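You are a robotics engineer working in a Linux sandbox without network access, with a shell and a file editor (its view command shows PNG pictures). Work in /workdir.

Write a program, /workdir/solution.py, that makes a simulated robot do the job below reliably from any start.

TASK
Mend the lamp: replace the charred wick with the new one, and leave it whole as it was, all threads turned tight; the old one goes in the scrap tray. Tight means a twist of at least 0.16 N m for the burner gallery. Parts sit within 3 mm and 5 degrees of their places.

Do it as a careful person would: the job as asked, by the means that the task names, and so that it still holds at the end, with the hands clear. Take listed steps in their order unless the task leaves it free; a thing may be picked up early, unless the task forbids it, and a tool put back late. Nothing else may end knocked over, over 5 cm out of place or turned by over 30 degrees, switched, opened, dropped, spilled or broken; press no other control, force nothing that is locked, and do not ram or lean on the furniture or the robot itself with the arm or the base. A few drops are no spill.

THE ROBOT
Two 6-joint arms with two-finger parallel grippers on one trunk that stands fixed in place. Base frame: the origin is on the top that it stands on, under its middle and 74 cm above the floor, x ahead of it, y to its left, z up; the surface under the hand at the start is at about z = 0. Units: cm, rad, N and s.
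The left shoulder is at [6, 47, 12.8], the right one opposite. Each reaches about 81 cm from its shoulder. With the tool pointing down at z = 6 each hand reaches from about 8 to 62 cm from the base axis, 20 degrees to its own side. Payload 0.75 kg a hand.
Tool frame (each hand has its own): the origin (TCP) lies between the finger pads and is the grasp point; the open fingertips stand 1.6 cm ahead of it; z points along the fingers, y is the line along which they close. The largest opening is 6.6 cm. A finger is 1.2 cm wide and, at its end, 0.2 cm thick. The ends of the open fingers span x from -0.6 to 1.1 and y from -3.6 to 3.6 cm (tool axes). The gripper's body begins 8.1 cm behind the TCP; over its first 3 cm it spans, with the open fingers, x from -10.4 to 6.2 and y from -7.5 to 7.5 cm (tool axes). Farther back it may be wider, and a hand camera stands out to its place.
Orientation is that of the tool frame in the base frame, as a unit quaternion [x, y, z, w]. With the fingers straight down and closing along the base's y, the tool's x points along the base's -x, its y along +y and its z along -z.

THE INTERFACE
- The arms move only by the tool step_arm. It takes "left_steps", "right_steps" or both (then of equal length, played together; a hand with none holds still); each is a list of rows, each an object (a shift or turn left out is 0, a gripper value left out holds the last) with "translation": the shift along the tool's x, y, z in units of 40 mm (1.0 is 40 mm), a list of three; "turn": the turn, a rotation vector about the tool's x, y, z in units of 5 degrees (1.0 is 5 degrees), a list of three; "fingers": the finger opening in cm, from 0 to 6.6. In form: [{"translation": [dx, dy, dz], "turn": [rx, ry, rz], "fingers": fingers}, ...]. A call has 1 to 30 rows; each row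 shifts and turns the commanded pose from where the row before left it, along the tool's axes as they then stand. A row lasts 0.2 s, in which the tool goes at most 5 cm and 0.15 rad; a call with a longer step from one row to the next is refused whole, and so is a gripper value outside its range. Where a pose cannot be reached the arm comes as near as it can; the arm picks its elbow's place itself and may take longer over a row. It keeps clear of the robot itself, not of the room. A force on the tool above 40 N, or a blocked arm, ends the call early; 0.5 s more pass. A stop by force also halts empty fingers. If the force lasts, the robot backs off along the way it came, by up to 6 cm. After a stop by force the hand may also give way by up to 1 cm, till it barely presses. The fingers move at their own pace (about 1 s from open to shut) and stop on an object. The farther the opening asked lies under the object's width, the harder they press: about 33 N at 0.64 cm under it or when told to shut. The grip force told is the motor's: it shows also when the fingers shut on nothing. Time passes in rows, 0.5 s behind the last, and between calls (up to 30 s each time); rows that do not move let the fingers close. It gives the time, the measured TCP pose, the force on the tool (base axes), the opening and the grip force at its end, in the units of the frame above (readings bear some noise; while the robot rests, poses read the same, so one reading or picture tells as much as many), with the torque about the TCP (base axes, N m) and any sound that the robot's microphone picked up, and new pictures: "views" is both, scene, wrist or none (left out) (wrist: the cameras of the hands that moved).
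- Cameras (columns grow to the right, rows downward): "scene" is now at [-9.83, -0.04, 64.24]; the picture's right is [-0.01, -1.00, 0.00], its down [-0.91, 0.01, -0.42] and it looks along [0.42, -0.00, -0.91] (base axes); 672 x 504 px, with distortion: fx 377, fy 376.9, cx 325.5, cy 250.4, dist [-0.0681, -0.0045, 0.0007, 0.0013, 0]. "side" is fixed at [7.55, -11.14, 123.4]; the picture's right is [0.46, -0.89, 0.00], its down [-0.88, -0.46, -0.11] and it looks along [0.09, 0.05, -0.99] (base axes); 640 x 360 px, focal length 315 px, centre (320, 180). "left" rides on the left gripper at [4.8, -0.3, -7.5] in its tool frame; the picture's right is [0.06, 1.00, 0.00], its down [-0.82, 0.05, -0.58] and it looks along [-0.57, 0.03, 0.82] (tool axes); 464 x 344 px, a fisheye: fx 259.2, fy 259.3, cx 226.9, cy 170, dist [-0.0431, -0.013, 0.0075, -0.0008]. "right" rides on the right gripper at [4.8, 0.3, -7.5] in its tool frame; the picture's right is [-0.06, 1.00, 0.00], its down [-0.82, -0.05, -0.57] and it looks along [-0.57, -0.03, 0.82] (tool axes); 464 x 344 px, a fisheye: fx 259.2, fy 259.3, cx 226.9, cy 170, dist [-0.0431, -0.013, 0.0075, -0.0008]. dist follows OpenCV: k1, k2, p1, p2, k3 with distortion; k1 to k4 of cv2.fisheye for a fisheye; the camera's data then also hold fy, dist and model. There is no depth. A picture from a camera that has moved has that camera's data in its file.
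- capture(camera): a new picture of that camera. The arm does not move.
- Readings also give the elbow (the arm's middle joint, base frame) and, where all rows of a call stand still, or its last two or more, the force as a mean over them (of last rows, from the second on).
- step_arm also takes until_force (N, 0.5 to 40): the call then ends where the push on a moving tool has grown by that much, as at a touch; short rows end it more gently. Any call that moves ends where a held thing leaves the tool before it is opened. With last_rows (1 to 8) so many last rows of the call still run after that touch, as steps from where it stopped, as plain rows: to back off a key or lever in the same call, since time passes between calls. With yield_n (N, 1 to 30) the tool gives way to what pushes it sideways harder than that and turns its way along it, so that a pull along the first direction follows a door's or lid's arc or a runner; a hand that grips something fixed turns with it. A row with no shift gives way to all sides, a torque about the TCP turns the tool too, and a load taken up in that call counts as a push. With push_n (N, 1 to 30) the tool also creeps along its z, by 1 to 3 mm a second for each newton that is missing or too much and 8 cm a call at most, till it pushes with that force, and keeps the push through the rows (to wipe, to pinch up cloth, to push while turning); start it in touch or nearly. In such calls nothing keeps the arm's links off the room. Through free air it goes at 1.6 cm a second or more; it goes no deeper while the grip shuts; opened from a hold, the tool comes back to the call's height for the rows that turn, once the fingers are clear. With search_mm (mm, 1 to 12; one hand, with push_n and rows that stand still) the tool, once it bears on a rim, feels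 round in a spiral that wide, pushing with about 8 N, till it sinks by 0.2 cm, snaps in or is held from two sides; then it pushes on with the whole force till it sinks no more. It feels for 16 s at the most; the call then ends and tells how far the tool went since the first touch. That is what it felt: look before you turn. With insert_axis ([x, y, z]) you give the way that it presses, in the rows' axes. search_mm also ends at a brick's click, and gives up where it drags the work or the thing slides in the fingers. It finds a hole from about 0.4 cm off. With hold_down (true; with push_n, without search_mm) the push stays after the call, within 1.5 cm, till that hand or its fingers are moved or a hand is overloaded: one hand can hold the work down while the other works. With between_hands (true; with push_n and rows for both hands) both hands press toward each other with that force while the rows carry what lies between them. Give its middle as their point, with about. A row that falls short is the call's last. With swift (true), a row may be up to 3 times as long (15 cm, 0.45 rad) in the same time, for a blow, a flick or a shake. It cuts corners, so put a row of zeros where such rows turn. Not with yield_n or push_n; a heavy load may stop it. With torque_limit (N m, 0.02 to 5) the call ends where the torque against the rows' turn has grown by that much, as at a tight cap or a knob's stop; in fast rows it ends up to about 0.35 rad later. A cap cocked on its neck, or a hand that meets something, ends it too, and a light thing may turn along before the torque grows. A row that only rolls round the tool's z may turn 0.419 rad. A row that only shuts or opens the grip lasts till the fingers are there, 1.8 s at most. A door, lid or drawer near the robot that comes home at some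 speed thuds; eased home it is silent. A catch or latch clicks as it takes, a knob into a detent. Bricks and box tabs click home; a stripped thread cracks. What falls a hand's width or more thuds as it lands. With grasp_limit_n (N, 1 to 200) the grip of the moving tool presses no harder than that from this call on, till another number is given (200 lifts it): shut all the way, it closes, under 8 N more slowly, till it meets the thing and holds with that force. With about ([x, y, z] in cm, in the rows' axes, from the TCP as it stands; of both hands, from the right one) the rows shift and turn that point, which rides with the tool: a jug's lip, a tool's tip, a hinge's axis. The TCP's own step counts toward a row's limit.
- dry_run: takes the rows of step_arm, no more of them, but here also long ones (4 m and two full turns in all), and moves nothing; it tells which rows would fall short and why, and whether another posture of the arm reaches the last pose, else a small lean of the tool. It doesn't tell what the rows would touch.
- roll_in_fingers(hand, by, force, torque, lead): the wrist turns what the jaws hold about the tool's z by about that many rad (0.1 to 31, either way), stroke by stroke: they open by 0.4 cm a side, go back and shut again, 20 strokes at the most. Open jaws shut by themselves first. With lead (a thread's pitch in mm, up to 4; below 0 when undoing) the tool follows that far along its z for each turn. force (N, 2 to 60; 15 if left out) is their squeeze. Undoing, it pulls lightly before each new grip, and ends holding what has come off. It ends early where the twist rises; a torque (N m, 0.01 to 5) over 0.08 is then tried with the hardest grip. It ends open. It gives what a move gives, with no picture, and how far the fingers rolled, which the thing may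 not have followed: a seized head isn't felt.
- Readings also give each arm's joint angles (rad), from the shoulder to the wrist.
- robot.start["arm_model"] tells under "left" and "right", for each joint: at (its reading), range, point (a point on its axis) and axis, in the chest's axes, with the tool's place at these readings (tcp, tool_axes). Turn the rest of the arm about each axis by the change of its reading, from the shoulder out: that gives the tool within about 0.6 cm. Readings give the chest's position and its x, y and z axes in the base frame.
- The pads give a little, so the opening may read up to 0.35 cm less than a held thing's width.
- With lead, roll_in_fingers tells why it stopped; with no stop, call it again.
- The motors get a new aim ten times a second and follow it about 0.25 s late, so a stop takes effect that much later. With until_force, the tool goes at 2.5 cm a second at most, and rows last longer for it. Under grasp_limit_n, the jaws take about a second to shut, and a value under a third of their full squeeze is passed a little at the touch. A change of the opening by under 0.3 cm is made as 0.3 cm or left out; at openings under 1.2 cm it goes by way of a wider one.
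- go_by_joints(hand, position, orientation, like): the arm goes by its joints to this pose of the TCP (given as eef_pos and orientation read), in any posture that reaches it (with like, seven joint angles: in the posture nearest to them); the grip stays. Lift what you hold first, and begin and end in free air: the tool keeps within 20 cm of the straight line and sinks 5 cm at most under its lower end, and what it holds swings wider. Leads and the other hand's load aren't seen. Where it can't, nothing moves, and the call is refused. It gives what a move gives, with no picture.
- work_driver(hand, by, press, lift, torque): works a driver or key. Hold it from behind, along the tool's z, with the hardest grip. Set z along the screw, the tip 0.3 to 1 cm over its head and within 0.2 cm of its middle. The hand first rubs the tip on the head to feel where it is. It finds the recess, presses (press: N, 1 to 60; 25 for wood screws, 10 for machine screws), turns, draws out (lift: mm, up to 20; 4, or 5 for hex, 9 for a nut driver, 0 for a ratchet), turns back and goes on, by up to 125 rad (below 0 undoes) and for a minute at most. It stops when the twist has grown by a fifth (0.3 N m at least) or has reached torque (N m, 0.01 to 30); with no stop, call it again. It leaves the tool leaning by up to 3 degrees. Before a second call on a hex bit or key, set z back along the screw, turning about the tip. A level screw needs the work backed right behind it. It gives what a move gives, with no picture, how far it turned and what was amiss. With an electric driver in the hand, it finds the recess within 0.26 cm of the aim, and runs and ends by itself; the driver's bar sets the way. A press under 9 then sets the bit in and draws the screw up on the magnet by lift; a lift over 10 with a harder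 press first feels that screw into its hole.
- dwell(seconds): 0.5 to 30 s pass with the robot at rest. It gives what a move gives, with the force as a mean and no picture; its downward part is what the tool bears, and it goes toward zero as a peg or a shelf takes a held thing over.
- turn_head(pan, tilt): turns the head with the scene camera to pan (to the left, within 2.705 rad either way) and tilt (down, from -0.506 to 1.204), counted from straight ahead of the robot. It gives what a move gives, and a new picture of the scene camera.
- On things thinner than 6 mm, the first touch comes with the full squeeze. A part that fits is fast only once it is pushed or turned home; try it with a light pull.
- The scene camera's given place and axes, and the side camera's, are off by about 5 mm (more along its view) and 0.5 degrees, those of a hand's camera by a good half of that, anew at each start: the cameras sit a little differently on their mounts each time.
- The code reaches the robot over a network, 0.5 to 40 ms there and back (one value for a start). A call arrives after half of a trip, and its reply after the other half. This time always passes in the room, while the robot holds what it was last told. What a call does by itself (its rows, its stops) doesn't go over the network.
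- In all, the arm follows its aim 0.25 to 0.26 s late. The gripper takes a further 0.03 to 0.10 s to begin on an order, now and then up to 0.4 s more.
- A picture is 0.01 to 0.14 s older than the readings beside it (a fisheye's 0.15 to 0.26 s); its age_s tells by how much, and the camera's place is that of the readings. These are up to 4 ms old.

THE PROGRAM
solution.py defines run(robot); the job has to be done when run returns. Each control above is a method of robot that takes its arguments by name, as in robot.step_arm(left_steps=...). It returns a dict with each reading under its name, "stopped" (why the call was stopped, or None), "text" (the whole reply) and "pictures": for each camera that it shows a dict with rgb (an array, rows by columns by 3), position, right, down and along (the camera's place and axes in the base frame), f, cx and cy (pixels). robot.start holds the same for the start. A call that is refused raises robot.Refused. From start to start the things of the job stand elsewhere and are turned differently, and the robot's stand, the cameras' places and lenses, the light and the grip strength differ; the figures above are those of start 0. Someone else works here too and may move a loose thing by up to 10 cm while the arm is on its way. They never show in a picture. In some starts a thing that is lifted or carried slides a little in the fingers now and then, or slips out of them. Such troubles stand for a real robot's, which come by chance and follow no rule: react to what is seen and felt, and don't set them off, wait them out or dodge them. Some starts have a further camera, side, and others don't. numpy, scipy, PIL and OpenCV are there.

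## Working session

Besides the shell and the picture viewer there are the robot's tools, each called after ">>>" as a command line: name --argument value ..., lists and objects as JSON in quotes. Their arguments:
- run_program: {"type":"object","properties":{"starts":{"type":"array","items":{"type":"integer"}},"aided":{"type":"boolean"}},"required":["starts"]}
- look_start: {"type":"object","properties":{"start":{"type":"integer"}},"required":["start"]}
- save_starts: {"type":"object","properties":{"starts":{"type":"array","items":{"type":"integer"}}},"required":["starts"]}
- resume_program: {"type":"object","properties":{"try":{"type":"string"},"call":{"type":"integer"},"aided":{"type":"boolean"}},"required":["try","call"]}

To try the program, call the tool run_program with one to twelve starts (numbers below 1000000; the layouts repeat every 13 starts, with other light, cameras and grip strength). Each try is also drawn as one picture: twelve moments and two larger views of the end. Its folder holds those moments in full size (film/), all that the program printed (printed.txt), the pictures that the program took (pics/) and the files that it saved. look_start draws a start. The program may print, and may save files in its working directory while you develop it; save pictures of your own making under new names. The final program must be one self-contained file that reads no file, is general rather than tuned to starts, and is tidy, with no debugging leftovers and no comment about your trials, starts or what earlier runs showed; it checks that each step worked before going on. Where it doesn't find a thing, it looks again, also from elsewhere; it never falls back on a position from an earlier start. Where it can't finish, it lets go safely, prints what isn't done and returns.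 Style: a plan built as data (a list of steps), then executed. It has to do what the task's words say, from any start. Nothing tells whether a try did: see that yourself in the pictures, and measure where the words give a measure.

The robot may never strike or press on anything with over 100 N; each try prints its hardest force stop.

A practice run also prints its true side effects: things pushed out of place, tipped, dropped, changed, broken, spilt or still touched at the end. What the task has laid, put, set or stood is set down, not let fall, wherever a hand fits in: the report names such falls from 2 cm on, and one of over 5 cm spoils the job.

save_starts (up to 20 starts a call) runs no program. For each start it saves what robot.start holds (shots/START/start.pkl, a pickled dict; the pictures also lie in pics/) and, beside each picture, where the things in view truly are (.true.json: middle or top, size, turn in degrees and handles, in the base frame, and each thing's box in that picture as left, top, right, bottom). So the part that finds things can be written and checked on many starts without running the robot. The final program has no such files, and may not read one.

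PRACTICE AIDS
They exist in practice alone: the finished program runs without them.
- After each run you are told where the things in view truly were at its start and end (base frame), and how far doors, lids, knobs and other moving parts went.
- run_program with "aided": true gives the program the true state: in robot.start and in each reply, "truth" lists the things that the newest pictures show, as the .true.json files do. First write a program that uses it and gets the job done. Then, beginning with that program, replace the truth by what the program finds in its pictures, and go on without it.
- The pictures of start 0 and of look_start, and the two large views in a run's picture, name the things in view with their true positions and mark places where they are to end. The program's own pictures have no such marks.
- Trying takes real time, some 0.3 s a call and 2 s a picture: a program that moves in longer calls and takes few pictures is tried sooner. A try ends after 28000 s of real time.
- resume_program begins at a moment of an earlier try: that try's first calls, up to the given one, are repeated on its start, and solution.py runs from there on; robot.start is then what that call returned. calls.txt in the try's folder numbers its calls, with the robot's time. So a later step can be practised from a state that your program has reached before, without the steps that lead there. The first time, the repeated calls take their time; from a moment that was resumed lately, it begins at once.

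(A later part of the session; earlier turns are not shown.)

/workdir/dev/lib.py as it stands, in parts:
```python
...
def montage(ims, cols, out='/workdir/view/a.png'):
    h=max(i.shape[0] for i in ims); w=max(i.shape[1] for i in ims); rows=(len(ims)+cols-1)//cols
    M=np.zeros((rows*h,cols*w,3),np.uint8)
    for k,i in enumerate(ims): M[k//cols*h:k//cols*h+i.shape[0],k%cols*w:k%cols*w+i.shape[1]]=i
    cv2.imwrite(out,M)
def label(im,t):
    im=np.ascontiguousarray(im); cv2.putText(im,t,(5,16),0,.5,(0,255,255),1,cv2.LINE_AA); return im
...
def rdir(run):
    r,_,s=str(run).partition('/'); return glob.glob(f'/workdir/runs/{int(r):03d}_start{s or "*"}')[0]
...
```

>>> run_program --starts '[100,101,102,103,104,105,106,107,108,109,110,111]'

```text
start 100: the program ran to its end; ended at 1469 s after 879 calls; force stops 0; side effects: none; picture: runs/055_start100/film.png
truly, at the start (base frame, cm): lamp base middle [18.7, -0.7, 7.0], turned -67.0 degrees; new wick middle [-0.5, -9.8, 1.8], turned -117.0 degrees; lamp chimney middle [18.7, -0.7, 17.9], turned -67.0 degrees; lamp shade middle [18.7, -0.7, 17.3], turned -67.0 degrees; burner gallery middle [18.7, -0.7, 11.2], turned -67.0 degrees; flame spreader middle [18.7, -0.7, 13.9], turned -67.0 degrees; scrap top [12.5, -23.3, 0.4], turned -81.0 degrees; leaflet middle [40.4, -39.0, 13.3], turned -80.0 degrees; scrap tray middle [12.5, -23.3, 1.1], turned -81.0 degrees; wooden holder middle [1.5, 11.7, 0.8], turned -56.0 degrees
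truly, at the end (base frame, cm): lamp base middle [18.7, -0.5, 7.0], turned -67.0 degrees; new wick middle [18.7, -0.5, 12.2], turned -122.0 degrees; lamp chimney middle [18.7, -0.5, 17.9], turned -66.0 degrees; lamp shade middle [18.8, -0.4, 17.3], turned -68.0 degrees; burner gallery middle [18.7, -0.5, 11.2], turned -96.0 degrees; flame spreader middle [18.7, -0.5, 13.9], turned -68.0 degrees; charred wick middle [12.6, -22.9, 2.2], turned -68.0 degrees; scrap top [12.5, -23.3, 0.4], turned -81.0 degrees; leaflet middle [40.4, -39.0, 13.3], turned -80.0 degrees
find the things
gauge the right arm
gauge the left arm
take the shade off
take the chimney off
hold the lamp's foot
pull the flame spreader out
unscrew the burner gallery
put the burner gallery aside
put the charred wick in the scrap tray
fit the new wick
  it sits 0.1 mm and 0.4 degrees off its place
put the burner gallery on
  it sits 0.4 mm and 0.1 degrees off its place
screw the burner gallery tight
  the twist is 0.57 N m; it sits 0.9 mm and 0.4 degrees off its place
press the flame spreader in
  it sits 1.6 mm and 0.6 degrees off its place
let go of the lamp's foot
put the chimney on
  it sits 1.1 mm and 0.3 degrees off its place
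put the shade on
  it sits 0.7 mm and 0.5 degrees off its place
see that the charred wick is still in the tray
stand clear
The lamp is mended.

start 101: the program ran to its end; ended at 1534 s after 935 calls; force stops 0; side effects: none; picture: runs/055_start101/film.png
truly, at the start (base frame, cm): lamp base middle [14.4, -5.5, 7.0], turned -89.0 degrees; new wick middle [-7.4, -9.3, 1.8], turned -106.0 degrees; lamp chimney middle [14.4, -5.5, 17.9], turned -89.0 degrees; lamp shade middle [14.4, -5.5, 17.3], turned -89.0 degrees; burner gallery middle [14.4, -5.5, 11.2], turned -89.0 degrees; flame spreader middle [14.4, -5.5, 13.9], turned -89.0 degrees; scrap top [10.9, -26.6, 0.4], turned -98.0 degrees; leaflet middle [37.4, -34.9, 13.3], turned -94.0 degrees; scrap tray middle [10.9, -26.6, 1.1], turned -98.0 degrees
truly, at the end (base frame, cm): lamp base middle [14.6, -6.3, 7.0], turned -89.0 degrees; new wick middle [14.7, -6.3, 12.2], turned -114.0 degrees; lamp chimney middle [14.6, -6.2, 17.9], turned -88.0 degrees; lamp shade middle [14.5, -6.3, 17.3], turned -90.0 degrees; burner gallery middle [14.6, -6.3, 11.2], turned -118.0 degrees; flame spreader middle [14.6, -6.3, 13.9], turned -70.0 degrees; charred wick middle [11.1, -26.6, 2.2], turned -92.0 degrees; scrap top [10.9, -26.5, 0.4], turned -98.0 degrees; leaflet middle [37.4, -34.9, 13.3], turned -94.0 degrees; scrap tray middle [10.9, -26.5, 1.1], turned -98.0 degrees
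find the things
gauge the right arm
gauge the left arm
take the shade off
take the chimney off
hold the lamp's foot
pull the flame spreader out
unscrew the burner gallery
put the burner gallery aside
put the charred wick in the scrap tray
fit the new wick
  it sits 1.0 mm and 0.4 degrees off its place
put the burner gallery on
  it sits 0.4 mm and 0.6 degrees off its place
screw the burner gallery tight
  the twist is 0.30 N m; it sits 0.9 mm and 0.7 degrees off its place
press the flame spreader in
  it sits 1.0 mm and 0.7 degrees off its place
let go of the lamp's foot
put the chimney on
  it sits 0.3 mm and 0.1 degrees off its place
put the shade on
  it sits 2.4 mm and 0.6 degrees off its place
  it sits 0.6 mm and 0.3 degrees off its place
see that the charred wick is still in the tray
stand clear
The lamp is mended.

start 102: the program ran to its end; ended at 1486 s after 884 calls; force stops 0; side effects: none; picture: runs/055_start102/film.png
truly, at the start (base frame, cm): lamp base middle [16.4, -13.2, 7.0], turned -89.0 degrees; new wick middle [6.1, -25.1, 1.8], turned -91.0 degrees; lamp chimney middle [16.4, -13.2, 17.9], turned -89.0 degrees; lamp shade middle [16.4, -13.2, 17.3], turned -89.0 degrees; burner gallery middle [16.4, -13.2, 11.2], turned -89.0 degrees; flame spreader middle [16.4, -13.2, 13.9], turned -89.0 degrees; scrap top [19.0, -31.1, 0.4], turned -99.0 degrees; leaflet middle [43.7, -38.0, 13.3], turned -94.0 degrees; scrap tray middle [19.0, -31.1, 1.1], turned -99.0 degrees
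truly, at the end (base frame, cm): lamp base middle [16.5, -14.1, 7.0], turned -89.0 degrees; new wick middle [16.6, -14.1, 12.2], turned -109.0 degrees; lamp chimney middle [16.5, -14.0, 17.9], turned -49.0 degrees; lamp shade middle [16.7, -13.9, 17.3], turned -90.0 degrees; burner gallery middle [16.5, -14.1, 11.2], turned -124.0 degrees; flame spreader middle [16.5, -14.1, 13.9], turned -70.0 degrees; charred wick middle [19.3, -30.6, 2.2], turned -110.0 degrees; scrap top [19.0, -31.1, 0.4], turned -99.0 degrees; leaflet middle [43.7, -38.0, 13.3], turned -94.0 degrees; scrap tray middle [19.0, -31.1, 1.1], turned -99.0 degrees
find the things
gauge the right arm
gauge the left arm
take the shade off
take the chimney off
hold the lamp's foot
pull the flame spreader out
unscrew the burner gallery
put the burner gallery aside
put the charred wick in the scrap tray
fit the new wick
  it sits 0.7 mm and 0.5 degrees off its place
put the burner gallery on
  it sits 0.4 mm and 0.2 degrees off its place
screw the burner gallery tight
  the twist is 0.32 N m; it sits 0.4 mm and 0.3 degrees off its place
press the flame spreader in
  it sits 1.1 mm and 0.3 degrees off its place
let go of the lamp's foot
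put the chimney on
  it sits 1.6 mm and 0.2 degrees off its place
put the shade on
  it sits 1.2 mm and 0.4 degrees off its place
see that the charred wick is still in the tray
stand clear
The lamp is mended.

start 103: the program ran to its end; ended at 1436 s after 858 calls; force stops 0; side effects: none; picture: runs/055_start103/film.png
truly, at the start (base frame, cm): lamp base middle [18.4, 1.1, 7.0], turned -67.0 degrees; new wick middle [0.6, -18.5, 1.8], turned -81.0 degrees; lamp chimney middle [18.4, 1.1, 17.9], turned -67.0 degrees; lamp shade middle [18.4, 1.1, 17.3], turned -67.0 degrees; burner gallery middle [18.4, 1.1, 11.2], turned -67.0 degrees; flame spreader middle [18.4, 1.1, 13.9], turned -67.0 degrees; scrap top [15.1, -20.6, 0.4], turned -64.0 degrees; leaflet middle [37.5, -37.7, 13.3], turned -97.0 degrees; scrap tray middle [15.1, -20.6, 1.1], turned -64.0 degrees
truly, at the end (base frame, cm): lamp base middle [18.5, 1.1, 7.0], turned -67.0 degrees; new wick middle [18.6, 1.1, 12.2], turned -68.0 degrees; lamp chimney middle [18.6, 1.2, 17.9], turned -66.0 degrees; lamp shade middle [18.6, 1.1, 17.3], turned -71.0 degrees; burner gallery middle [18.5, 1.1, 11.2], turned -95.0 degrees; flame spreader middle [18.5, 1.1, 13.9], turned -68.0 degrees; charred wick middle [15.8, -20.4, 2.2], turned -74.0 degrees; scrap top [15.1, -20.6, 0.4], turned -64.0 degrees; leaflet middle [37.5, -37.7, 13.3], turned -97.0 degrees
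find the things
gauge the right arm
gauge the left arm
take the shade off
take the chimney off
hold the lamp's foot
pull the flame spreader out
unscrew the burner gallery
put the burner gallery aside
put the charred wick in the scrap tray
fit the new wick
  it sits 1.4 mm and 0.7 degrees off its place
put the burner gallery on
  it sits 0.4 mm and 0.4 degrees off its place
screw the burner gallery tight
  the twist is 0.86 N m; it sits 0.8 mm and 0.6 degrees off its place
press the flame spreader in
  it sits 1.4 mm and 0.2 degrees off its place
let go of the lamp's foot
put the chimney on
  it sits 1.0 mm and 0.1 degrees off its place
put the shade on
  it sits 1.1 mm and 0.5 degrees off its place
see that the charred wick is still in the tray
stand clear
The lamp is mended.

start 104: the program ran to its end; ended at 1501 s after 887 calls; force stops 0; side effects: none; picture: runs/055_start104/film.png
truly, at the start (base frame, cm): lamp base middle [17.8, -1.2, 7.0], turned -109.0 degrees; new wick middle [1.2, -15.1, 1.8], turned -102.0 degrees; lamp chimney middle [17.8, -1.2, 17.9], turned -109.0 degrees; lamp shade middle [17.8, -1.2, 17.3], turned -109.0 degrees; flame spreader middle [17.8, -1.2, 13.9], turned -109.0 degrees; scrap top [10.9, -23.5, 0.4], turned -89.0 degrees; leaflet middle [38.3, -39.1, 13.3], turned -102.0 degrees; scrap tray middle [10.9, -23.5, 1.1], turned -89.0 degrees
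truly, at the end (base frame, cm): lamp base middle [17.9, -1.2, 7.0], turned -109.0 degrees; new wick middle [17.8, -1.1, 12.2], turned -165.0 degrees; lamp chimney middle [17.9, -1.1, 17.9], turned -110.0 degrees; lamp shade middle [17.9, -1.1, 17.3], turned -110.0 degrees; burner gallery middle [17.9, -1.2, 11.2], turned -146.0 degrees; flame spreader middle [17.9, -1.2, 13.9], turned -110.0 degrees; charred wick middle [11.2, -23.3, 2.2], turned -105.0 degrees; scrap top [10.9, -23.5, 0.4], turned -89.0 degrees; leaflet middle [38.3, -39.1, 13.3], turned -102.0 degrees
find the things
gauge the right arm
gauge the left arm
take the shade off
take the chimney off
hold the lamp's foot
pull the flame spreader out
unscrew the burner gallery
put the burner gallery aside
put the charred wick in the scrap tray
fit the new wick
  it sits 1.6 mm and 0.5 degrees off its place
put the burner gallery on
  it sits 0.6 mm and 0.6 degrees off its place
screw the burner gallery tight
  the twist is 0.47 N m; it sits 0.7 mm and 0.2 degrees off its place
press the flame spreader in
  it sits 1.8 mm and 0.1 degrees off its place
let go of the lamp's foot
put the chimney on
  it sits 0.2 mm and 0.2 degrees off its place
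put the shade on
  it sits 1.1 mm and 0.6 degrees off its place
see that the charred wick is still in the tray
stand clear
The lamp is mended.

start 105: the program ran to its end; ended at 1738 s after 951 calls; force stops 0; side effects: none; picture: runs/055_start105/film.png
truly, at the start (base frame, cm): lamp base middle [17.1, -6.9, 7.0], turned -99.0 degrees; new wick middle [-2.1, -18.0, 1.8], turned -76.0 degrees; lamp chimney middle [17.1, -6.9, 17.9], turned -99.0 degrees; lamp shade middle [17.1, -6.9, 17.3], turned -99.0 degrees; flame spreader middle [17.1, -6.9, 13.9], turned -99.0 degrees; scrap top [21.6, -27.3, 0.4], turned -114.0 degrees; leaflet middle [45.0, -33.7, 13.3], turned -78.0 degrees; scrap tray middle [21.6, -27.3, 1.1], turned -114.0 degrees
truly, at the end (base frame, cm): lamp base middle [17.1, -6.8, 7.0], turned -99.0 degrees; new wick middle [17.1, -6.7, 12.2], turned -106.0 degrees; lamp chimney middle [17.1, -6.7, 17.9], turned -98.0 degrees; lamp shade middle [17.1, -6.9, 17.3], turned -99.0 degrees; burner gallery middle [17.1, -6.8, 11.2], turned -122.0 degrees; flame spreader middle [17.1, -6.8, 13.9], turned -70.0 degrees; charred wick middle [21.7, -27.0, 2.2], turned -122.0 degrees; scrap top [21.6, -27.3, 0.4], turned -114.0 degrees; leaflet middle [45.0, -33.7, 13.3], turned -78.0 degrees; scrap tray middle [21.6, -27.3, 1.1], turned -114.0 degrees
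find the things
gauge the right arm
gauge the left arm
take the shade off
take the chimney off
hold the lamp's foot
pull the flame spreader out
unscrew the burner gallery
put the burner gallery aside
put the charred wick in the scrap tray
fit the new wick
  it sits 0.9 mm and 0.5 degrees off its place
put the burner gallery on
  it sits 0.4 mm and 0.7 degrees off its place
screw the burner gallery tight
  the twist is 0.33 N m; it sits 0.4 mm and 0.6 degrees off its place
press the flame spreader in
  the jaws read 0.0 cm on the flame spreader
  it sits 0.5 mm and 1.1 degrees off its place
let go of the lamp's foot
put the chimney on
  it sits 0.4 mm and 0.2 degrees off its place
put the shade on
  it sits 0.5 mm and 0.1 degrees off its place
see that the charred wick is still in the tray
stand clear
The lamp is mended.

start 106: the program ran to its end; ended at 1729 s after 952 calls; force stops 0; side effects: none; picture: runs/055_start106/film.png
truly, at the start (base frame, cm): lamp base middle [18.0, -8.8, 7.0], turned -88.0 degrees; new wick middle [4.2, -13.9, 1.8], turned -99.0 degrees; lamp chimney middle [18.0, -8.8, 17.9], turned -88.0 degrees; lamp shade middle [18.0, -8.8, 17.3], turned -88.0 degrees; burner gallery middle [18.0, -8.8, 11.2], turned -88.0 degrees; flame spreader middle [18.0, -8.8, 13.9], turned -88.0 degrees; scrap top [14.4, -28.4, 0.4], turned -76.0 degrees; leaflet middle [50.6, -39.8, 13.3], turned -91.0 degrees; scrap tray middle [14.4, -28.4, 1.1], turned -76.0 degrees
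truly, at the end (base frame, cm): lamp base middle [17.9, -9.4, 7.0], turned -85.0 degrees; new wick middle [17.9, -9.5, 12.2], turned -74.0 degrees; lamp chimney middle [17.8, -9.4, 17.9], turned -88.0 degrees; lamp shade middle [17.9, -9.6, 17.3], turned -91.0 degrees; burner gallery middle [17.9, -9.4, 11.2], turned -135.0 degrees; flame spreader middle [17.9, -9.4, 13.9], turned 15.0 degrees; charred wick middle [15.0, -28.5, 2.2], turned -94.0 degrees; scrap top [14.4, -28.4, 0.4], turned -76.0 degrees; leaflet middle [50.6, -39.8, 13.3], turned -91.0 degrees; scrap tray middle [14.4, -28.4, 1.1], turned -76.0 degrees
find the things
gauge the right arm
gauge the left arm
take the shade off
take the chimney off
hold the lamp's foot
pull the flame spreader out
unscrew the burner gallery
put the burner gallery aside
put the charred wick in the scrap tray
fit the new wick
  it sits 1.5 mm and 0.2 degrees off its place
put the burner gallery on
  it sits 0.4 mm and 0.4 degrees off its place
screw the burner gallery tight
  the twist is 0.49 N m; it sits 0.5 mm and 0.1 degrees off its place
press the flame spreader in
  the jaws read 0.0 cm on the flame spreader
  it sits 1.3 mm and 0.5 degrees off its place
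let go of the lamp's foot
put the chimney on
  it sits 0.7 mm and 0.1 degrees off its place
put the shade on
  it sits 1.5 mm and 0.1 degrees off its place
see that the charred wick is still in the tray
stand clear
The lamp is mended.

start 107: the program ran to its end; ended at 1401 s after 819 calls; force stops 1, the hardest at 43 N; side effects: none; picture: runs/055_start107/film.png
truly, at the start (base frame, cm): lamp base middle [19.1, -0.7, 7.0], turned -73.0 degrees; new wick middle [1.4, -8.6, 1.8], turned -101.0 degrees; lamp chimney middle [19.1, -0.7, 17.9], turned -73.0 degrees; lamp shade middle [19.1, -0.7, 17.3], turned -73.0 degrees; burner gallery middle [19.1, -0.7, 11.2], turned -73.0 degrees; flame spreader middle [19.1, -0.7, 13.9], turned -73.0 degrees; scrap top [12.9, -20.6, 0.4], turned -107.0 degrees; leaflet middle [39.9, -39.5, 13.3], turned -87.0 degrees; scrap tray middle [12.9, -20.6, 1.1], turned -107.0 degrees; wooden holder middle [13.3, 26.4, 0.8], turned -114.0 degrees
truly, at the end (base frame, cm): 
find the things
gauge the right arm
gauge the left arm
take the shade off
take the chimney off
hold the lamp's foot
pull the flame spreader out
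unscrew the burner gallery
put the burner gallery aside
put the charred wick in the scrap tray
fit the new wick
  it sits 0.8 mm and 0.7 degrees off its place
put the burner gallery on
  it sits 0.3 mm and 0.5 degrees off its place
screw the burner gallery tight
  the twist is 0.32 N m; it sits 0.4 mm and 0.2 degrees off its place
press the flame spreader in
  the right arm was stopped: stopped in row 3 (right hand): the force on the tool passed its limit at 43 N (the readings are from after the stop); the commanded pose is now the measured one
  the jaws read 0.0 cm on the flame spreader
  the jaws read 0.0 cm on the flame spreader
  the jaws read 0.0 cm on the flame spreader
put down what is in the hand
let go of the lamp's foot
stand clear
NOT DONE: press the flame spreader in; let go of the lamp's foot; put the chimney on; put the shade on; see that the charred wick is still in the tray; stand clear

start 108: the program ran to its end; ended at 1503 s after 878 calls; force stops 0; side effects: none; picture: runs/055_start108/film.png
truly, at the start (base frame, cm): lamp base middle [17.7, 0.9, 7.0], turned -81.0 degrees; new wick middle [2.1, -14.4, 1.8], turned -80.0 degrees; lamp chimney middle [17.7, 0.9, 17.9], turned -81.0 degrees; lamp shade middle [17.7, 0.9, 17.3], turned -81.0 degrees; burner gallery middle [17.7, 0.9, 11.2], turned -81.0 degrees; flame spreader middle [17.7, 0.9, 13.9], turned -81.0 degrees; scrap top [21.6, -20.9, 0.4], turned -111.0 degrees; leaflet middle [43.4, -36.0, 13.3], turned -90.0 degrees; scrap tray middle [21.6, -20.9, 1.1], turned -111.0 degrees; wooden holder middle [15.3, 20.1, 0.8], turned -70.0 degrees
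truly, at the end (base frame, cm): lamp base middle [18.1, 0.3, 7.0], turned -78.0 degrees; new wick middle [18.1, 0.4, 12.2], turned -89.0 degrees; lamp chimney middle [18.1, 0.4, 17.9], turned -82.0 degrees; lamp shade middle [18.1, 0.5, 17.3], turned -82.0 degrees; burner gallery middle [18.1, 0.3, 11.2], turned -133.0 degrees; flame spreader middle [18.1, 0.3, 13.9], turned -81.0 degrees; charred wick middle [21.7, -20.6, 2.2], turned -95.0 degrees; scrap top [21.6, -20.8, 0.4], turned -111.0 degrees; leaflet middle [43.4, -36.0, 13.3], turned -90.0 degrees
find the things
gauge the right arm
gauge the left arm
take the shade off
take the chimney off
hold the lamp's foot
pull the flame spreader out
unscrew the burner gallery
put the burner gallery aside
put the charred wick in the scrap tray
fit the new wick
  it sits 0.8 mm and 0.5 degrees off its place
put the burner gallery on
  it sits 0.6 mm and 0.8 degrees off its place
screw the burner gallery tight
  the twist is 0.40 N m; it sits 0.4 mm and 0.2 degrees off its place
press the flame spreader in
  it sits 1.0 mm and 0.9 degrees off its place
let go of the lamp's foot
put the chimney on
  it sits 0.6 mm and 0.2 degrees off its place
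put the shade on
  it sits 1.9 mm and 0.5 degrees off its place
see that the charred wick is still in the tray
stand clear
The lamp is mended.

start 109: the program ran to its end; ended at 1456 s after 869 calls; force stops 0; side effects: none; picture: runs/055_start109/film.png
truly, at the start (base frame, cm): lamp base middle [16.0, 3.3, 7.0], turned -95.0 degrees; new wick middle [0.8, -15.4, 1.8], turned -84.0 degrees; lamp chimney middle [16.0, 3.3, 17.9], turned -95.0 degrees; lamp shade middle [16.0, 3.3, 17.3], turned -95.0 degrees; burner gallery middle [16.0, 3.3, 11.2], turned -95.0 degrees; flame spreader middle [16.0, 3.3, 13.9], turned -95.0 degrees; scrap top [14.1, -19.5, 0.4], turned -61.0 degrees; scrap tray middle [14.1, -19.5, 1.1], turned -61.0 degrees; leaflet middle [39.4, -35.1, 13.3], turned -103.0 degrees; wooden holder middle [16.4, 31.2, 0.8], turned -94.0 degrees
truly, at the end (base frame, cm): lamp base middle [16.1, 2.7, 7.0], turned -94.0 degrees; new wick middle [16.2, 2.7, 12.2], turned -144.0 degrees; lamp chimney middle [16.1, 2.8, 17.9], turned -94.0 degrees; lamp shade middle [16.2, 2.7, 17.3], turned -95.0 degrees; burner gallery middle [16.1, 2.7, 11.2], turned -149.0 degrees; flame spreader middle [16.1, 2.7, 13.9], turned -114.0 degrees; charred wick middle [14.4, -19.4, 2.2], turned -100.0 degrees; scrap top [14.1, -19.5, 0.4], turned -61.0 degrees; leaflet middle [39.4, -35.1, 13.3], turned -103.0 degrees; wooden holder middle [16.4, 31.2, 0.8], turned -94.0 degrees
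find the things
gauge the right arm
gauge the left arm
take the shade off
take the chimney off
hold the lamp's foot
pull the flame spreader out
unscrew the burner gallery
put the burner gallery aside
put the charred wick in the scrap tray
fit the new wick
  it sits 0.6 mm and 0.5 degrees off its place
put the burner gallery on
  it sits 0.5 mm and 0.6 degrees off its place
screw the burner gallery tight
  the twist is 0.63 N m; it sits 0.5 mm and 0.5 degrees off its place
press the flame spreader in
  it sits 1.4 mm and 0.3 degrees off its place
let go of the lamp's foot
put the chimney on
  it sits 0.9 mm and 0.3 degrees off its place
put the shade on
  it sits 1.0 mm and 0.3 degrees off its place
see that the charred wick is still in the tray
stand clear
The lamp is mended.

start 110: the program ran to its end; ended at 1419 s after 852 calls; force stops 0; side effects: none; picture: runs/055_start110/film.png
truly, at the start (base frame, cm): lamp base middle [16.2, -2.9, 7.0], turned -82.0 degrees; new wick middle [-3.1, -12.8, 1.8], turned -106.0 degrees; lamp chimney middle [16.2, -2.9, 17.9], turned -82.0 degrees; lamp shade middle [16.2, -2.9, 17.3], turned -82.0 degrees; burner gallery middle [16.2, -2.9, 11.2], turned -82.0 degrees; flame spreader middle [16.2, -2.9, 13.9], turned -82.0 degrees; scrap top [12.3, -20.6, 0.4], turned -91.0 degrees; leaflet middle [40.1, -37.0, 13.3], turned -71.0 degrees; scrap tray middle [12.3, -20.6, 1.1], turned -91.0 degrees; wooden holder middle [12.5, 26.7, 0.8], turned -71.0 degrees
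truly, at the end (base frame, cm): lamp base middle [16.1, -3.4, 7.0], turned -80.0 degrees; new wick middle [16.1, -3.4, 12.2], turned -134.0 degrees; lamp chimney middle [16.1, -3.3, 17.9], turned -84.0 degrees; lamp shade middle [16.2, -3.3, 17.3], turned -83.0 degrees; burner gallery middle [16.1, -3.4, 11.2], turned -115.0 degrees; flame spreader middle [16.1, -3.4, 13.9], turned -83.0 degrees; charred wick middle [12.5, -20.2, 2.2], turned -81.0 degrees; scrap top [12.3, -20.6, 0.4], turned -91.0 degrees; leaflet middle [40.1, -37.0, 13.3], turned -71.0 degrees; wooden holder middle [12.5, 26.7, 0.8], turned -71.0 degrees
find the things
gauge the right arm
gauge the left arm
take the shade off
take the chimney off
hold the lamp's foot
pull the flame spreader out
unscrew the burner gallery
put the burner gallery aside
put the charred wick in the scrap tray
fit the new wick
  it sits 0.6 mm and 0.6 degrees off its place
put the burner gallery on
  it sits 0.4 mm and 0.4 degrees off its place
screw the burner gallery tight
  the twist is 0.31 N m; it sits 0.7 mm and 0.5 degrees off its place
press the flame spreader in
  it sits 0.8 mm and 0.3 degrees off its place
let go of the lamp's foot
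put the chimney on
  it sits 0.6 mm and 0.1 degrees off its place
put the shade on
  it sits 1.5 mm and 0.4 degrees off its place
see that the charred wick is still in the tray
stand clear
The lamp is mended.

start 111: the program ran to its end; ended at 1420 s after 845 calls; force stops 0; side effects: none; picture: runs/055_start111/film.png
truly, at the start (base frame, cm): lamp base middle [16.2, -9.6, 7.0], turned -75.0 degrees; new wick middle [-3.7, -19.5, 1.8], turned -102.0 degrees; lamp chimney middle [16.2, -9.6, 17.9], turned -75.0 degrees; lamp shade middle [16.2, -9.6, 17.3], turned -75.0 degrees; burner gallery middle [16.2, -9.6, 11.2], turned -75.0 degrees; flame spreader middle [16.2, -9.6, 13.9], turned -75.0 degrees; scrap top [12.9, -30.7, 0.4], turned -102.0 degrees; leaflet middle [47.0, -36.1, 13.3], turned -81.0 degrees; scrap tray middle [12.9, -30.7, 1.1], turned -102.0 degrees
truly, at the end (base frame, cm): lamp base middle [16.4, -9.9, 7.0], turned -72.0 degrees; new wick middle [16.4, -9.8, 12.2], turned -140.0 degrees; lamp chimney middle [16.5, -9.9, 17.9], turned -67.0 degrees; lamp shade middle [16.5, -9.8, 17.3], turned -74.0 degrees; burner gallery middle [16.4, -9.9, 11.2], turned -102.0 degrees; flame spreader middle [16.4, -9.9, 13.9], turned -75.0 degrees; charred wick middle [13.3, -30.2, 2.2], turned -81.0 degrees; scrap top [12.9, -30.7, 0.4], turned -102.0 degrees; leaflet middle [47.0, -36.1, 13.3], turned -81.0 degrees; scrap tray middle [12.9, -30.7, 1.1], turned -102.0 degrees
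find the things
gauge the right arm
gauge the left arm
take the shade off
take the chimney off
hold the lamp's foot
pull the flame spreader out
unscrew the burner gallery
put the burner gallery aside
put the charred wick in the scrap tray
fit the new wick
  it sits 0.9 mm and 0.4 degrees off its place
put the burner gallery on
  it sits 0.4 mm and 0.2 degrees off its place
screw the burner gallery tight
  the twist is 0.30 N m; it sits 0.5 mm and 0.5 degrees off its place
press the flame spreader in
  it sits 0.9 mm and 0.5 degrees off its place
let go of the lamp's foot
put the chimney on
  it sits 1.2 mm and 0.0 degrees off its place
put the shade on
  it sits 1.7 mm and 0.3 degrees off its place
see that the charred wick is still in the tray
stand clear
The lamp is mended.
```

View /workdir/runs/055_start107/film.png

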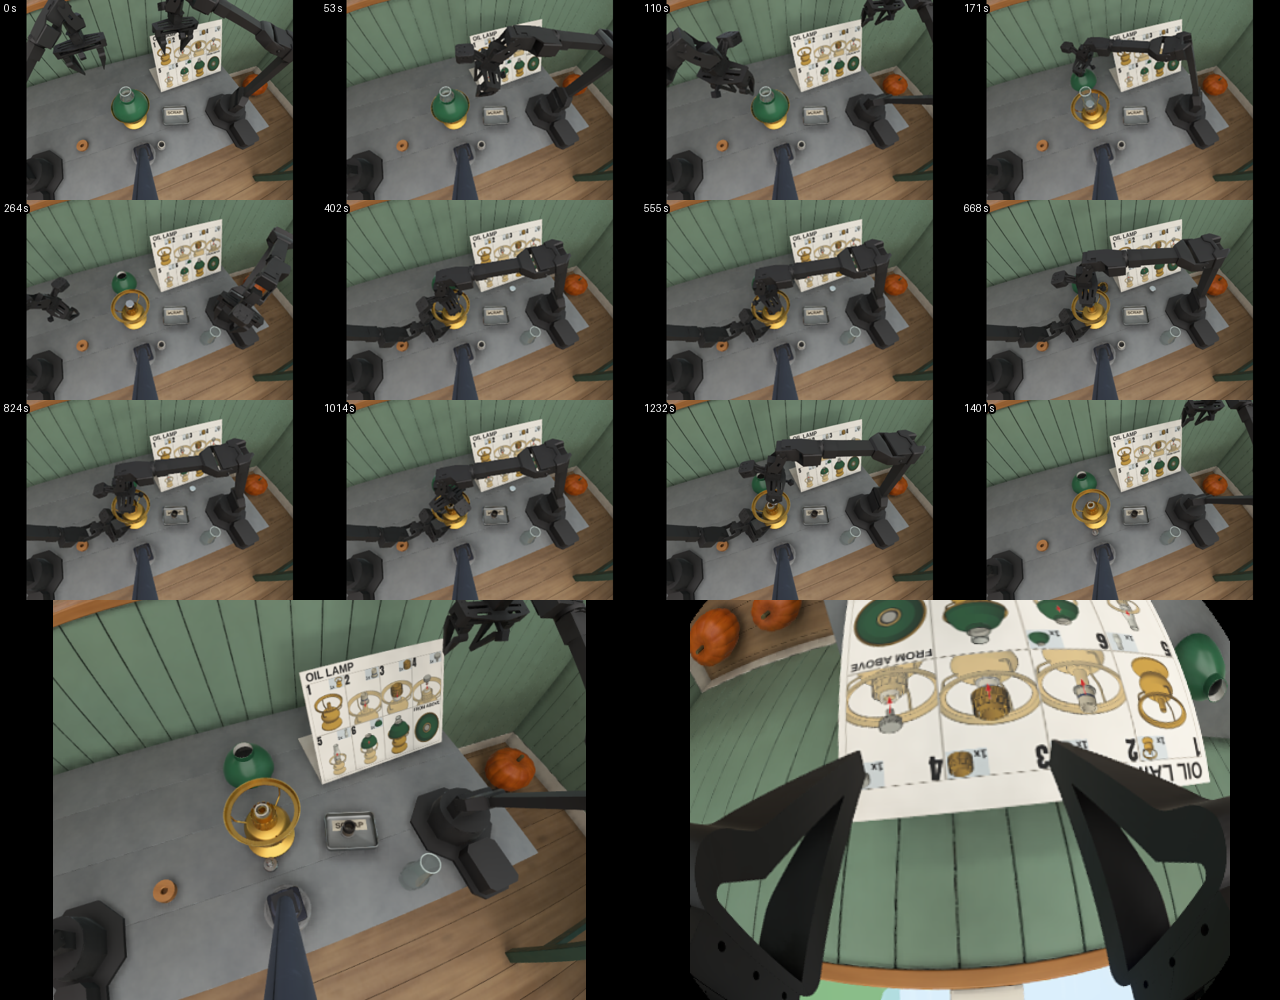

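```bash
cd /workdir; ls runs/055_start107; ls runs/055_start107/pics | grep png | tr '\n' ' '; echo; grep -n -i -E "stop|43 N" runs/055_start107/calls.txt | head; tail -n 3 runs/055_start107/calls.txt | cut -c1-200
```

```text
calls.txt
film
film.png
pics
printed.txt
solution.py
000_left.png 000_right.png 000_scene.png 000_side.png 015_scene.png 019_right.png 022_right.png 024_right.png 028_right.png 031_right.png 038_left.png 041_left.png 043_left.png 047_left.png 050_left.png 057_right.png 079_right.png 081_scene.png 085_right.png 105_right.png 107_right.png 123_right.png 124_scene.png 128_right.png 145_right.png 151_left.png 169_right.png 186_right.png 187_scene.png 190_right.png 206_right.png 211_right.png 246_right.png 276_right.png 308_right.png 337_right.png 338_scene.png 341_right.png 359_right.png 362_right.png 365_right.png 378_right.png 379_scene.png 382_right.png 399_right.png 402_right.png 410_right.png 413_right.png 449_right.png 451_right.png 459_right.png 461_right.png 500_right.png 503_right.png 552_right.png 601_right.png 654_right.png 693_right.png 697_right.png 699_right.png 706_right.png 709_right.png 712_right.png 715_right.png 763_scene.png 774_left.png 787_right.png 803_scene.png 808_left.png 820_right.png 834_scene.png 839_left.png 854_right.png 866_scene.png 
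817 1391.0 s step_arm
818 1397.5 s step_arm
819 1401.5 s step_arm
```

```bash
cd /workdir; cat > dev/pv.py <<'EOF'
from lib import *
d=rdir(sys.argv[1]); ims=[]
for k in sys.argv[2:]:
    f=glob.glob(f'{d}/pics/{int(k):03d}_*.png')[0]; im=cv2.imread(f)
    im=im[::-1,::-1].copy() if 'right' in f.split('/')[-1] or 'left' in f.split('/')[-1] else cv2.resize(im,(464,344),interpolation=cv2.INTER_AREA)
    ims.append(label(im,f.split('/')[-1]))
montage(ims,3)
EOF
cd dev; python pv.py 55/107 697 699 706 709 712 715 763 787 820; sed -n 655,730p ../runs/055_start107/calls.txt | awk '{printf "%s:%s ", $1,$2}'
```

```text
655:1167.8 656:1168.9 657:1169.6 658:1173.5 659:1174.7 660:1175.4 661:1178.3 662:1179.4 663:1180.5 664:1181.7 665:1182.8 666:1183.9 667:1185.1 668:1186.2 669:1187.3 670:1188.5 671:1189.6 672:1190.7 673:1191.9 674:1193.0 675:1194.1 676:1195.3 677:1196.4 678:1197.5 679:1198.7 680:1199.8 681:1201.0 682:1202.1 683:1203.2 684:1204.3 685:1205.5 686:1206.6 687:1207.8 688:1208.9 689:1210.0 690:1211.2 691:1212.3 692:1213.4 693:1214.6 694:1215.7 695:1216.8 696:1218.0 697:1219.0 698:1220.1 699:1221.3 700:1223.0 701:1224.0 702:1225.9 703:1227.4 704:1228.8 705:1230.1 706:1231.7 707:1231.7 708:1234.3 709:1236.4 710:1237.7 711:1239.1 712:1240.4 713:1241.8 714:1243.5 715:1244.6 716:1245.8 717:1247.1 718:1247.9 719:1249.9 720:1251.0 721:1253.0 722:1254.1 723:1255.2 724:1256.4 725:1257.5 726:1258.6 727:1259.8 728:1260.9 729:1262.0 730:1263.4 
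```

View /workdir/view/a.png

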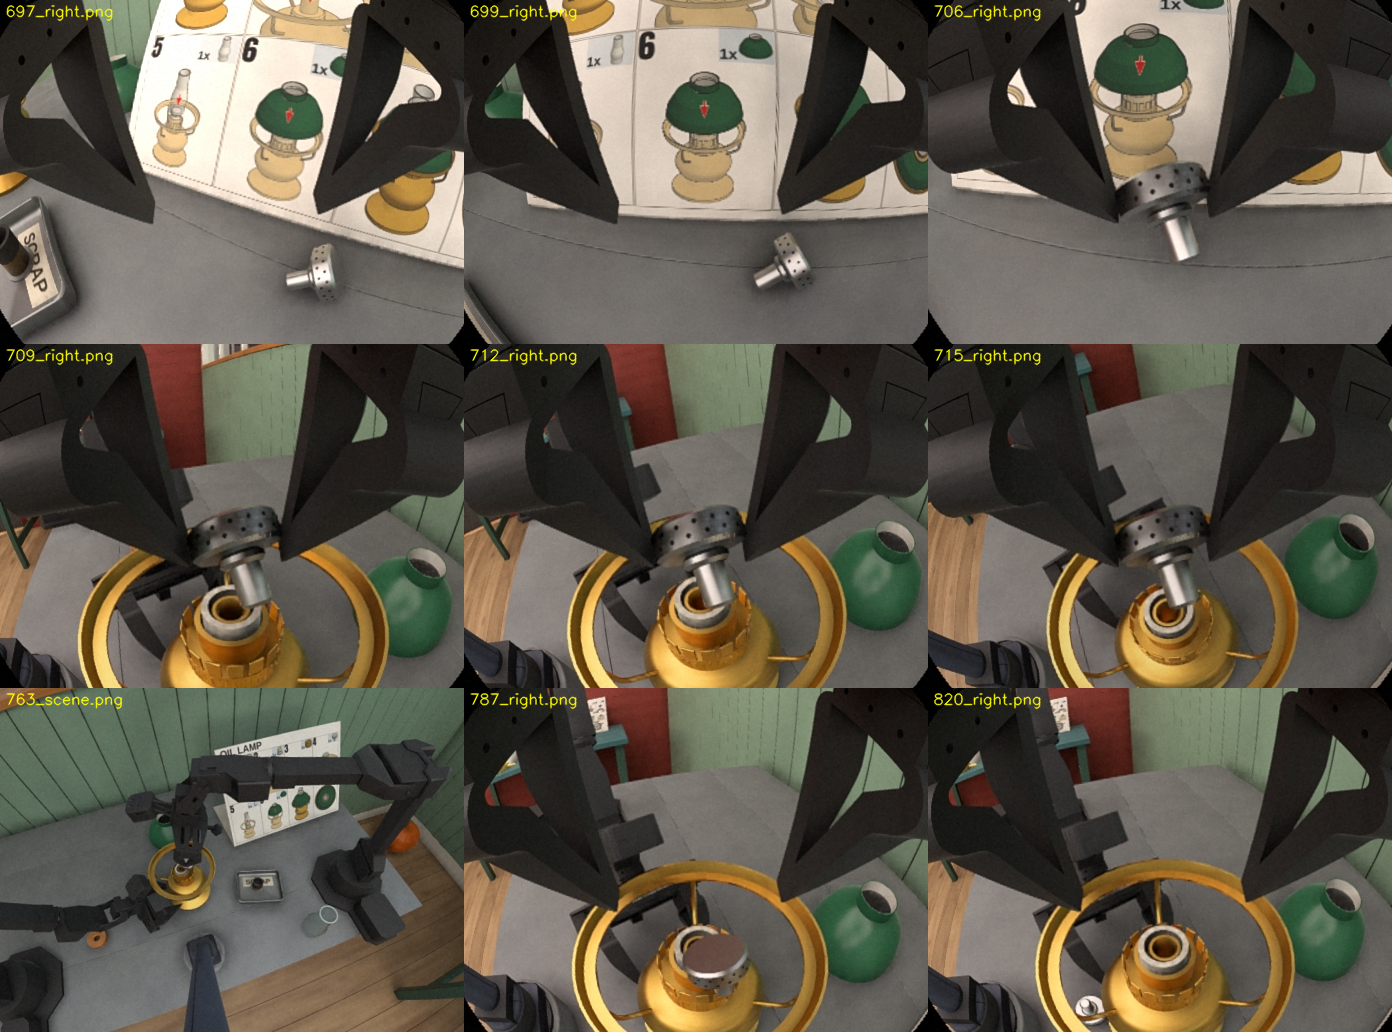

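```bash
cd /workdir; for s in 105 106; do ls runs/055_start$s/pics | grep png | tr '\n' ' ' | sed 's/.png//g'; echo; done; grep -h -A3 "== 6 " runs/053_start*/detail.txt >/dev/null; for s in 58 61 62 63 64 65 66 67 68 69 70 72; do echo "-- $s"; sed -n '/== 6 /,/== 7 /p' runs/053_start$s/detail.txt | grep -E "spot|feel|sight2.0|sight0.8" | tail -4 | cut -c1-175;  sed -n '/== 13 /,/== 14 /p' runs/053_start$s/detail.txt | grep -E "sight2.0" | head -1 | cut -c1-175; done
```

```text
000_left 000_right 000_scene 000_side 012_scene 016_right 019_right 021_right 025_right 028_right 035_left 039_left 041_left 045_left 048_left 055_right 074_right 075_scene 079_right 1008_right 1010_right 102_right 105_right 123_right 124_scene 128_right 147_right 155_left 168_right 182_right 183_scene 186_right 204_right 209_right 239_right 267_right 296_right 322_right 323_scene 326_right 346_right 349_right 352_right 365_right 366_scene 369_right 386_right 390_right 398_right 401_right 437_right 439_right 452_right 455_right 493_right 496_right 548_right 597_right 646_right 684_right 687_right 703_scene 705_right 718_right 721_right 724_right 728_right 731_right 735_right 738_right 741_right 745_right 748_right 755_right 761_right 789_right 799_right 806_left 820_right 849_right 859_right 866_right 869_right 872_right 910_right 913_right 925_right 928_right 932_right 
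000_left 000_right 000_scene 000_side 012_scene 016_right 019_right 021_right 025_right 028_right 035_left 039_left 041_left 045_left 048_left 056_right 076_right 077_scene 081_right 1010_right 1012_right 103_right 106_right 120_right 121_scene 123_right 143_right 151_left 165_right 178_right 179_scene 182_right 202_right 208_right 236_right 264_right 291_right 319_right 320_scene 324_right 343_right 346_right 349_right 366_right 367_scene 370_right 389_right 392_right 400_right 404_right 436_right 440_right 450_right 453_right 493_right 497_right 546_right 597_right 646_right 687_right 690_right 701_scene 703_right 718_right 721_right 724_right 728_right 731_right 735_right 738_right 740_right 744_right 748_right 756_right 760_right 788_right 799_right 805_left 824_right 856_right 867_right 874_right 876_right 916_right 918_right 929_right 932_right 934_right 
-- 58
     spot (array([ -3.23, -29.26,   0.  ]), 0)
     sight0.8 #25 flame spreader: at [ -3.36 -29.04   5.39] moved [-0.04  0.08 -0.08] tilt [ 0.7 -1.9] n=90 share=1.00 | err [0.14 0.16 0.09] true tilt 2
     [162] right feel (-1.0, 2.0) past -0.04 off [0.37 1.71 0.  ] mm F [ 3.39 -0.36 10.85] w 3.37
     sight2.0 #26 flame spreader: at [ -3.07 -29.05   1.66] moved [0.13 0.02 0.01] tilt [-0.24  0.04] n=100 share=0.90 | err [ 0.13  0.15 -0.04] true tilt 0
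     sight2.0 #54 flame spreader: at [ -3.08 -29.04   1.71] moved [-0.    0.01  0.05] tilt [-0.4   0.09] n=100 share=0.90 | err [0.12 0.16 0.01] true tilt 0
-- 61
     spot (array([ -2.81, -25.76,   0.  ]), 0)
     sight0.8 #25 flame spreader: at [ -2.89 -25.57   5.44] moved [-0.01  0.04 -0.04] tilt [ 0.38 -1.41] n=89 share=1.00 | err [-0.29  0.03 -0.06] true tilt 2
     [161] right feel (-1.0, 2.0) past 0.05 off [-0.76  1.37  0.  ] mm F [-2.04 -3.02 12.33] w 3.38
     sight2.0 #26 flame spreader: at [ -2.85 -25.75   1.66] moved [ 0.04 -0.14  0.01] tilt [-0.69  0.6 ] n=96 share=0.93 | err [-0.25 -0.05 -0.04] true tilt 0
     sight2.0 #54 flame spreader: at [ -2.87 -25.7    1.6 ] moved [-0.01  0.04 -0.05] tilt [-0.73  0.54] n=101 share=0.94 | err [-0.27  0.   -0.1 ] true tilt 0
-- 62
     spot (array([ 22.85, -36.24,   0.  ]), 0)
     sight0.8 #25 flame spreader: at [ 23.04 -36.06   5.37] moved [ 0.05  0.03 -0.06] tilt [-0.94 -0.89] n=89 share=0.95 | err [ 0.44  0.44 -0.03] true tilt 2
     [163] right feel (-1.0, 2.0) past 0.04 off [0.7  0.15 0.  ] mm F [-7.32 -6.61 18.6 ] w 3.38
     sight2.0 #26 flame spreader: at [ 22.88 -36.37   1.79] moved [-0.04 -0.14  0.14] tilt [0.24 1.05] n=92 share=0.84 | err [0.38 0.33 0.09] true tilt 0
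     sight2.0 #65 flame spreader: at [ 22.75 -36.32   1.88] moved [-0.14  0.03  0.08] tilt [1.16 0.83] n=94 share=0.84 | err [0.25 0.38 0.18] true tilt 0
-- 63
     spot (array([ 29.66, -40.66,   0.  ]), 0)
     sight0.8 #25 flame spreader: at [ 29.83 -40.73   5.36] moved [ 0.05 -0.01 -0.05] tilt [-1.1   0.52] n=93 share=0.94 | err [0.53 0.07 0.06] true tilt 1
     [159] right feel (-1.0, 2.0) past -0.05 off [ 1.59 -0.33  0.  ] mm F [-2.7   0.86 13.47] w 3.37
     sight2.0 #26 flame spreader: at [ 29.84 -40.59   1.77] moved [0.02 0.1  0.12] tilt [-0.11 -0.39] n=97 share=0.87 | err [0.54 0.11 0.07] true tilt 0
     sight2.0 #55 flame spreader: at [ 29.83 -40.58   1.8 ] moved [-0.01  0.02  0.03] tilt [-0.08  0.2 ] n=95 share=0.85 | err [0.53 0.12 0.1 ] true tilt 0
-- 64
     spot (array([ -4.75, -30.11,   0.  ]), 0)
     sight0.8 #25 flame spreader: at [ -4.96 -29.81   5.46] moved [-0.04  0.07 -0.05] tilt [ 0.67 -1.89] n=96 share=0.99 | err [ 0.04 -0.21  0.16] true tilt 2
     [159] right feel (-1.0, 2.0) past -0.09 off [-0.82  1.11  0.  ] mm F [ 3.   -1.08 15.76] w 3.38
     sight2.0 #26 flame spreader: at [ -4.72 -30.15   1.75] moved [ 0.11 -0.15  0.1 ] tilt [-0.35 -0.07] n=98 share=0.89 | err [ 0.08 -0.15  0.05] true tilt 0
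     sight2.0 #54 flame spreader: at [ -4.73 -30.16   1.78] moved [-0.   -0.01  0.02] tilt [-0.18  0.03] n=97 share=0.87 | err [ 0.07 -0.16  0.08] true tilt 0
-- 65
     spot (array([ 26.95, -17.08,   0.  ]), 0)
     sight0.8 #25 flame spreader: at [ 27.03 -16.91   5.53] moved [ 0.03  0.01 -0.02] tilt [-1.02 -0.59] n=96 share=0.99 | err [-0.27 -0.31  0.03] true tilt 2
     [176] right feel (-1.0, 2.0) past -0.04 off [0.22 0.35 0.  ] mm F [-0.55  0.71 10.42] w 3.38
     sight2.0 #26 flame spreader: at [ 27.05 -17.     1.64] moved [ 0.09  0.04 -0.01] tilt [0.27 0.66] n=97 share=0.88 | err [-0.25 -0.3  -0.06] true tilt 0
     sight2.0 #55 flame spreader: at [ 27.02 -17.01   1.6 ] moved [-0.03 -0.02 -0.04] tilt [0.39 1.1 ] n=100 share=0.90 | err [-0.28 -0.31 -0.1 ] true tilt 0
-- 66
     spot (array([  8.61, -27.18,   0.  ]), 0)
     sight0.8 #25 flame spreader: at [  8.68 -27.05   5.32] moved [ 0.01  0.02 -0.03] tilt [-0.83 -0.1 ] n=84 share=0.95 | err [-0.42 -0.05  0.02] true tilt 1
     [163] right feel (-1.0, 2.0) past 0.03 off [-0.23  1.25  0.  ] mm F [ 0.45 -4.72 13.53] w 3.4
     sight2.0 #26 flame spreader: at [  8.54 -27.1    1.6 ] moved [-0.05 -0.06 -0.05] tilt [0.42 0.48] n=90 share=0.87 | err [-0.46  0.   -0.1 ] true tilt 0
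     sight2.0 #54 flame spreader: at [  8.57 -27.11   1.69] moved [ 0.02 -0.02  0.09] tilt [-0.32  0.35] n=97 share=0.91 | err [-0.43 -0.01 -0.01] true tilt 0
-- 67
     spot (array([ 35.13, -20.31,   0.  ]), 0)
     sight0.8 #25 flame spreader: at [ 35.19 -20.26   5.03] moved [ 0.07  0.07 -0.07] tilt [-0.67 -0.28] n=86 share=0.96 | err [-0.11 -0.46 -0.47] true tilt 2
     [172] right feel (-1.0, 2.0) past 0.43 off [1.14 0.71 0.  ] mm F [1.04 0.68 8.37] w 3.4
     sight2.0 #26 flame spreader: at [ 35.34 -20.35   1.29] moved [ 0.08 -0.11 -0.36] tilt [0.73 1.44] n=86 share=0.84 | err [-0.16 -0.55 -0.41] true tilt 0
-- 68
     spot (array([ 41.49, -26.51,   0.  ]), 0)
     sight0.8 #33 flame spreader: at [ 41.24 -25.7    5.65] moved [ 0.09  0.02 -0.07] tilt [-0.74 -1.7 ] n=84 share=0.89 | err [ 0.44  0.   -0.05] true tilt 2
     [225] right feel (-1.0, 2.0) past -1.06 off [-0.18  1.27  0.  ] mm F [-1.24 -0.18  7.79] w 3.38
     sight2.0 #34 flame spreader: at [ 41.31 -26.21   1.6 ] moved [-0.15  0.16 -0.05] tilt [0.43 0.49] n=92 share=0.87 | err [ 0.41  0.09 -0.1 ] true tilt 0
     sight2.0 #64 flame spreader: at [ 41.27 -26.26   1.68] moved [-0.05 -0.06  0.08] tilt [0.84 0.47] n=91 share=0.85 | err [ 0.37  0.04 -0.02] true tilt 0
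-- 69
     spot (array([ -5.55, -28.87,   0.  ]), 0)
     sight0.8 #25 flame spreader: at [ -5.49 -28.63   5.56] moved [-0.01  0.04 -0.03] tilt [ 0.38 -1.52] n=96 share=0.99 | err [-0.59 -0.33 -0.04] true tilt 2
     [175] right feel (-1.0, 2.0) past -0.01 off [-0.01  1.47  0.  ] mm F [ 3.4   0.51 11.43] w 3.42
     sight2.0 #26 flame spreader: at [ -5.48 -28.7    1.7 ] moved [0.07 0.01 0.06] tilt [-0.06  0.28] n=101 share=0.91 | err [-0.58 -0.3   0.  ] true tilt 0
     sight2.0 #55 flame spreader: at [ -5.51 -28.71   1.69] moved [-0.03 -0.02 -0.01] tilt [-0.18  0.24] n=104 share=0.93 | err [-0.61 -0.31 -0.01] true tilt 0
-- 70
     spot (array([ 27.25, -10.18,   0.  ]), 0)
     sight0.8 #25 flame spreader: at [27.26 -9.98  5.32] moved [ 0.06  0.04 -0.03] tilt [-0.74 -0.49] n=84 share=0.98 | err [-0.54  0.22 -0.18] true tilt 1
     [169] right feel (-1.0, 2.0) past 0.16 off [0.47 1.37 0.  ] mm F [-0.13  0.21  8.8 ] w 3.38
     sight2.0 #26 flame spreader: at [27.33 -9.97  1.37] moved [ 0.03  0.07 -0.28] tilt [-0.06 -0.04] n=91 share=0.89 | err [-0.47  0.23 -0.33] true tilt 0
     sight2.0 #54 flame spreader: at [27.27 -9.97  1.37] moved [-0.06 -0.    0.  ] tilt [0.53 0.68] n=92 share=0.86 | err [-0.53  0.23 -0.33] true tilt 0
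-- 72
     spot (array([ 30.72, -24.36,   0.  ]), 0)
     sight0.8 #25 flame spreader: at [ 30.84 -24.26   5.18] moved [ 0.05  0.05 -0.07] tilt [-0.48 -0.68] n=87 share=0.93 | err [ 0.24 -0.36 -0.22] true tilt 2
     [158] right feel (-1.0, 2.0) past 0.23 off [ 0.14 -0.35  0.  ] mm F [-2.02 -2.98 10.37] w 3.38
     sight2.0 #26 flame spreader: at [ 30.87 -24.44   1.38] moved [ 0.14 -0.06 -0.27] tilt [-1.12  0.43] n=91 share=0.83 | err [ 0.37 -0.44 -0.32] true tilt 0
     sight2.0 #67 flame spreader: at [ 30.82 -24.52   1.45] moved [-0.03 -0.09  0.07] tilt [-0.21  1.5 ] n=94 share=0.85 | err [ 0.32 -0.52 -0.25] true tilt 0
```

```bash
cd /workdir/dev; cat > pv.py <<'EOF'
from lib import *
ims=[]
for k in sys.argv[1:]:
    if '/' in k: d=rdir(k); continue
    f=glob.glob(f'{d}/pics/{int(k):03d}_*.png')[0]; im=cv2.imread(f)
    im=im[::-1,::-1].copy() if 'right' in f.split('/')[-1] or 'left' in f.split('/')[-1] else cv2.resize(im,(464,344),interpolation=cv2.INTER_AREA)
    ims.append(label(im,d.split('start')[-1]+' '+f.split('/')[-1]))
montage(ims,3)
EOF
python pv.py 55/107 190 206 697 55/105 186 204 687 55/106 182 202 690
```

```text
(no output)
```

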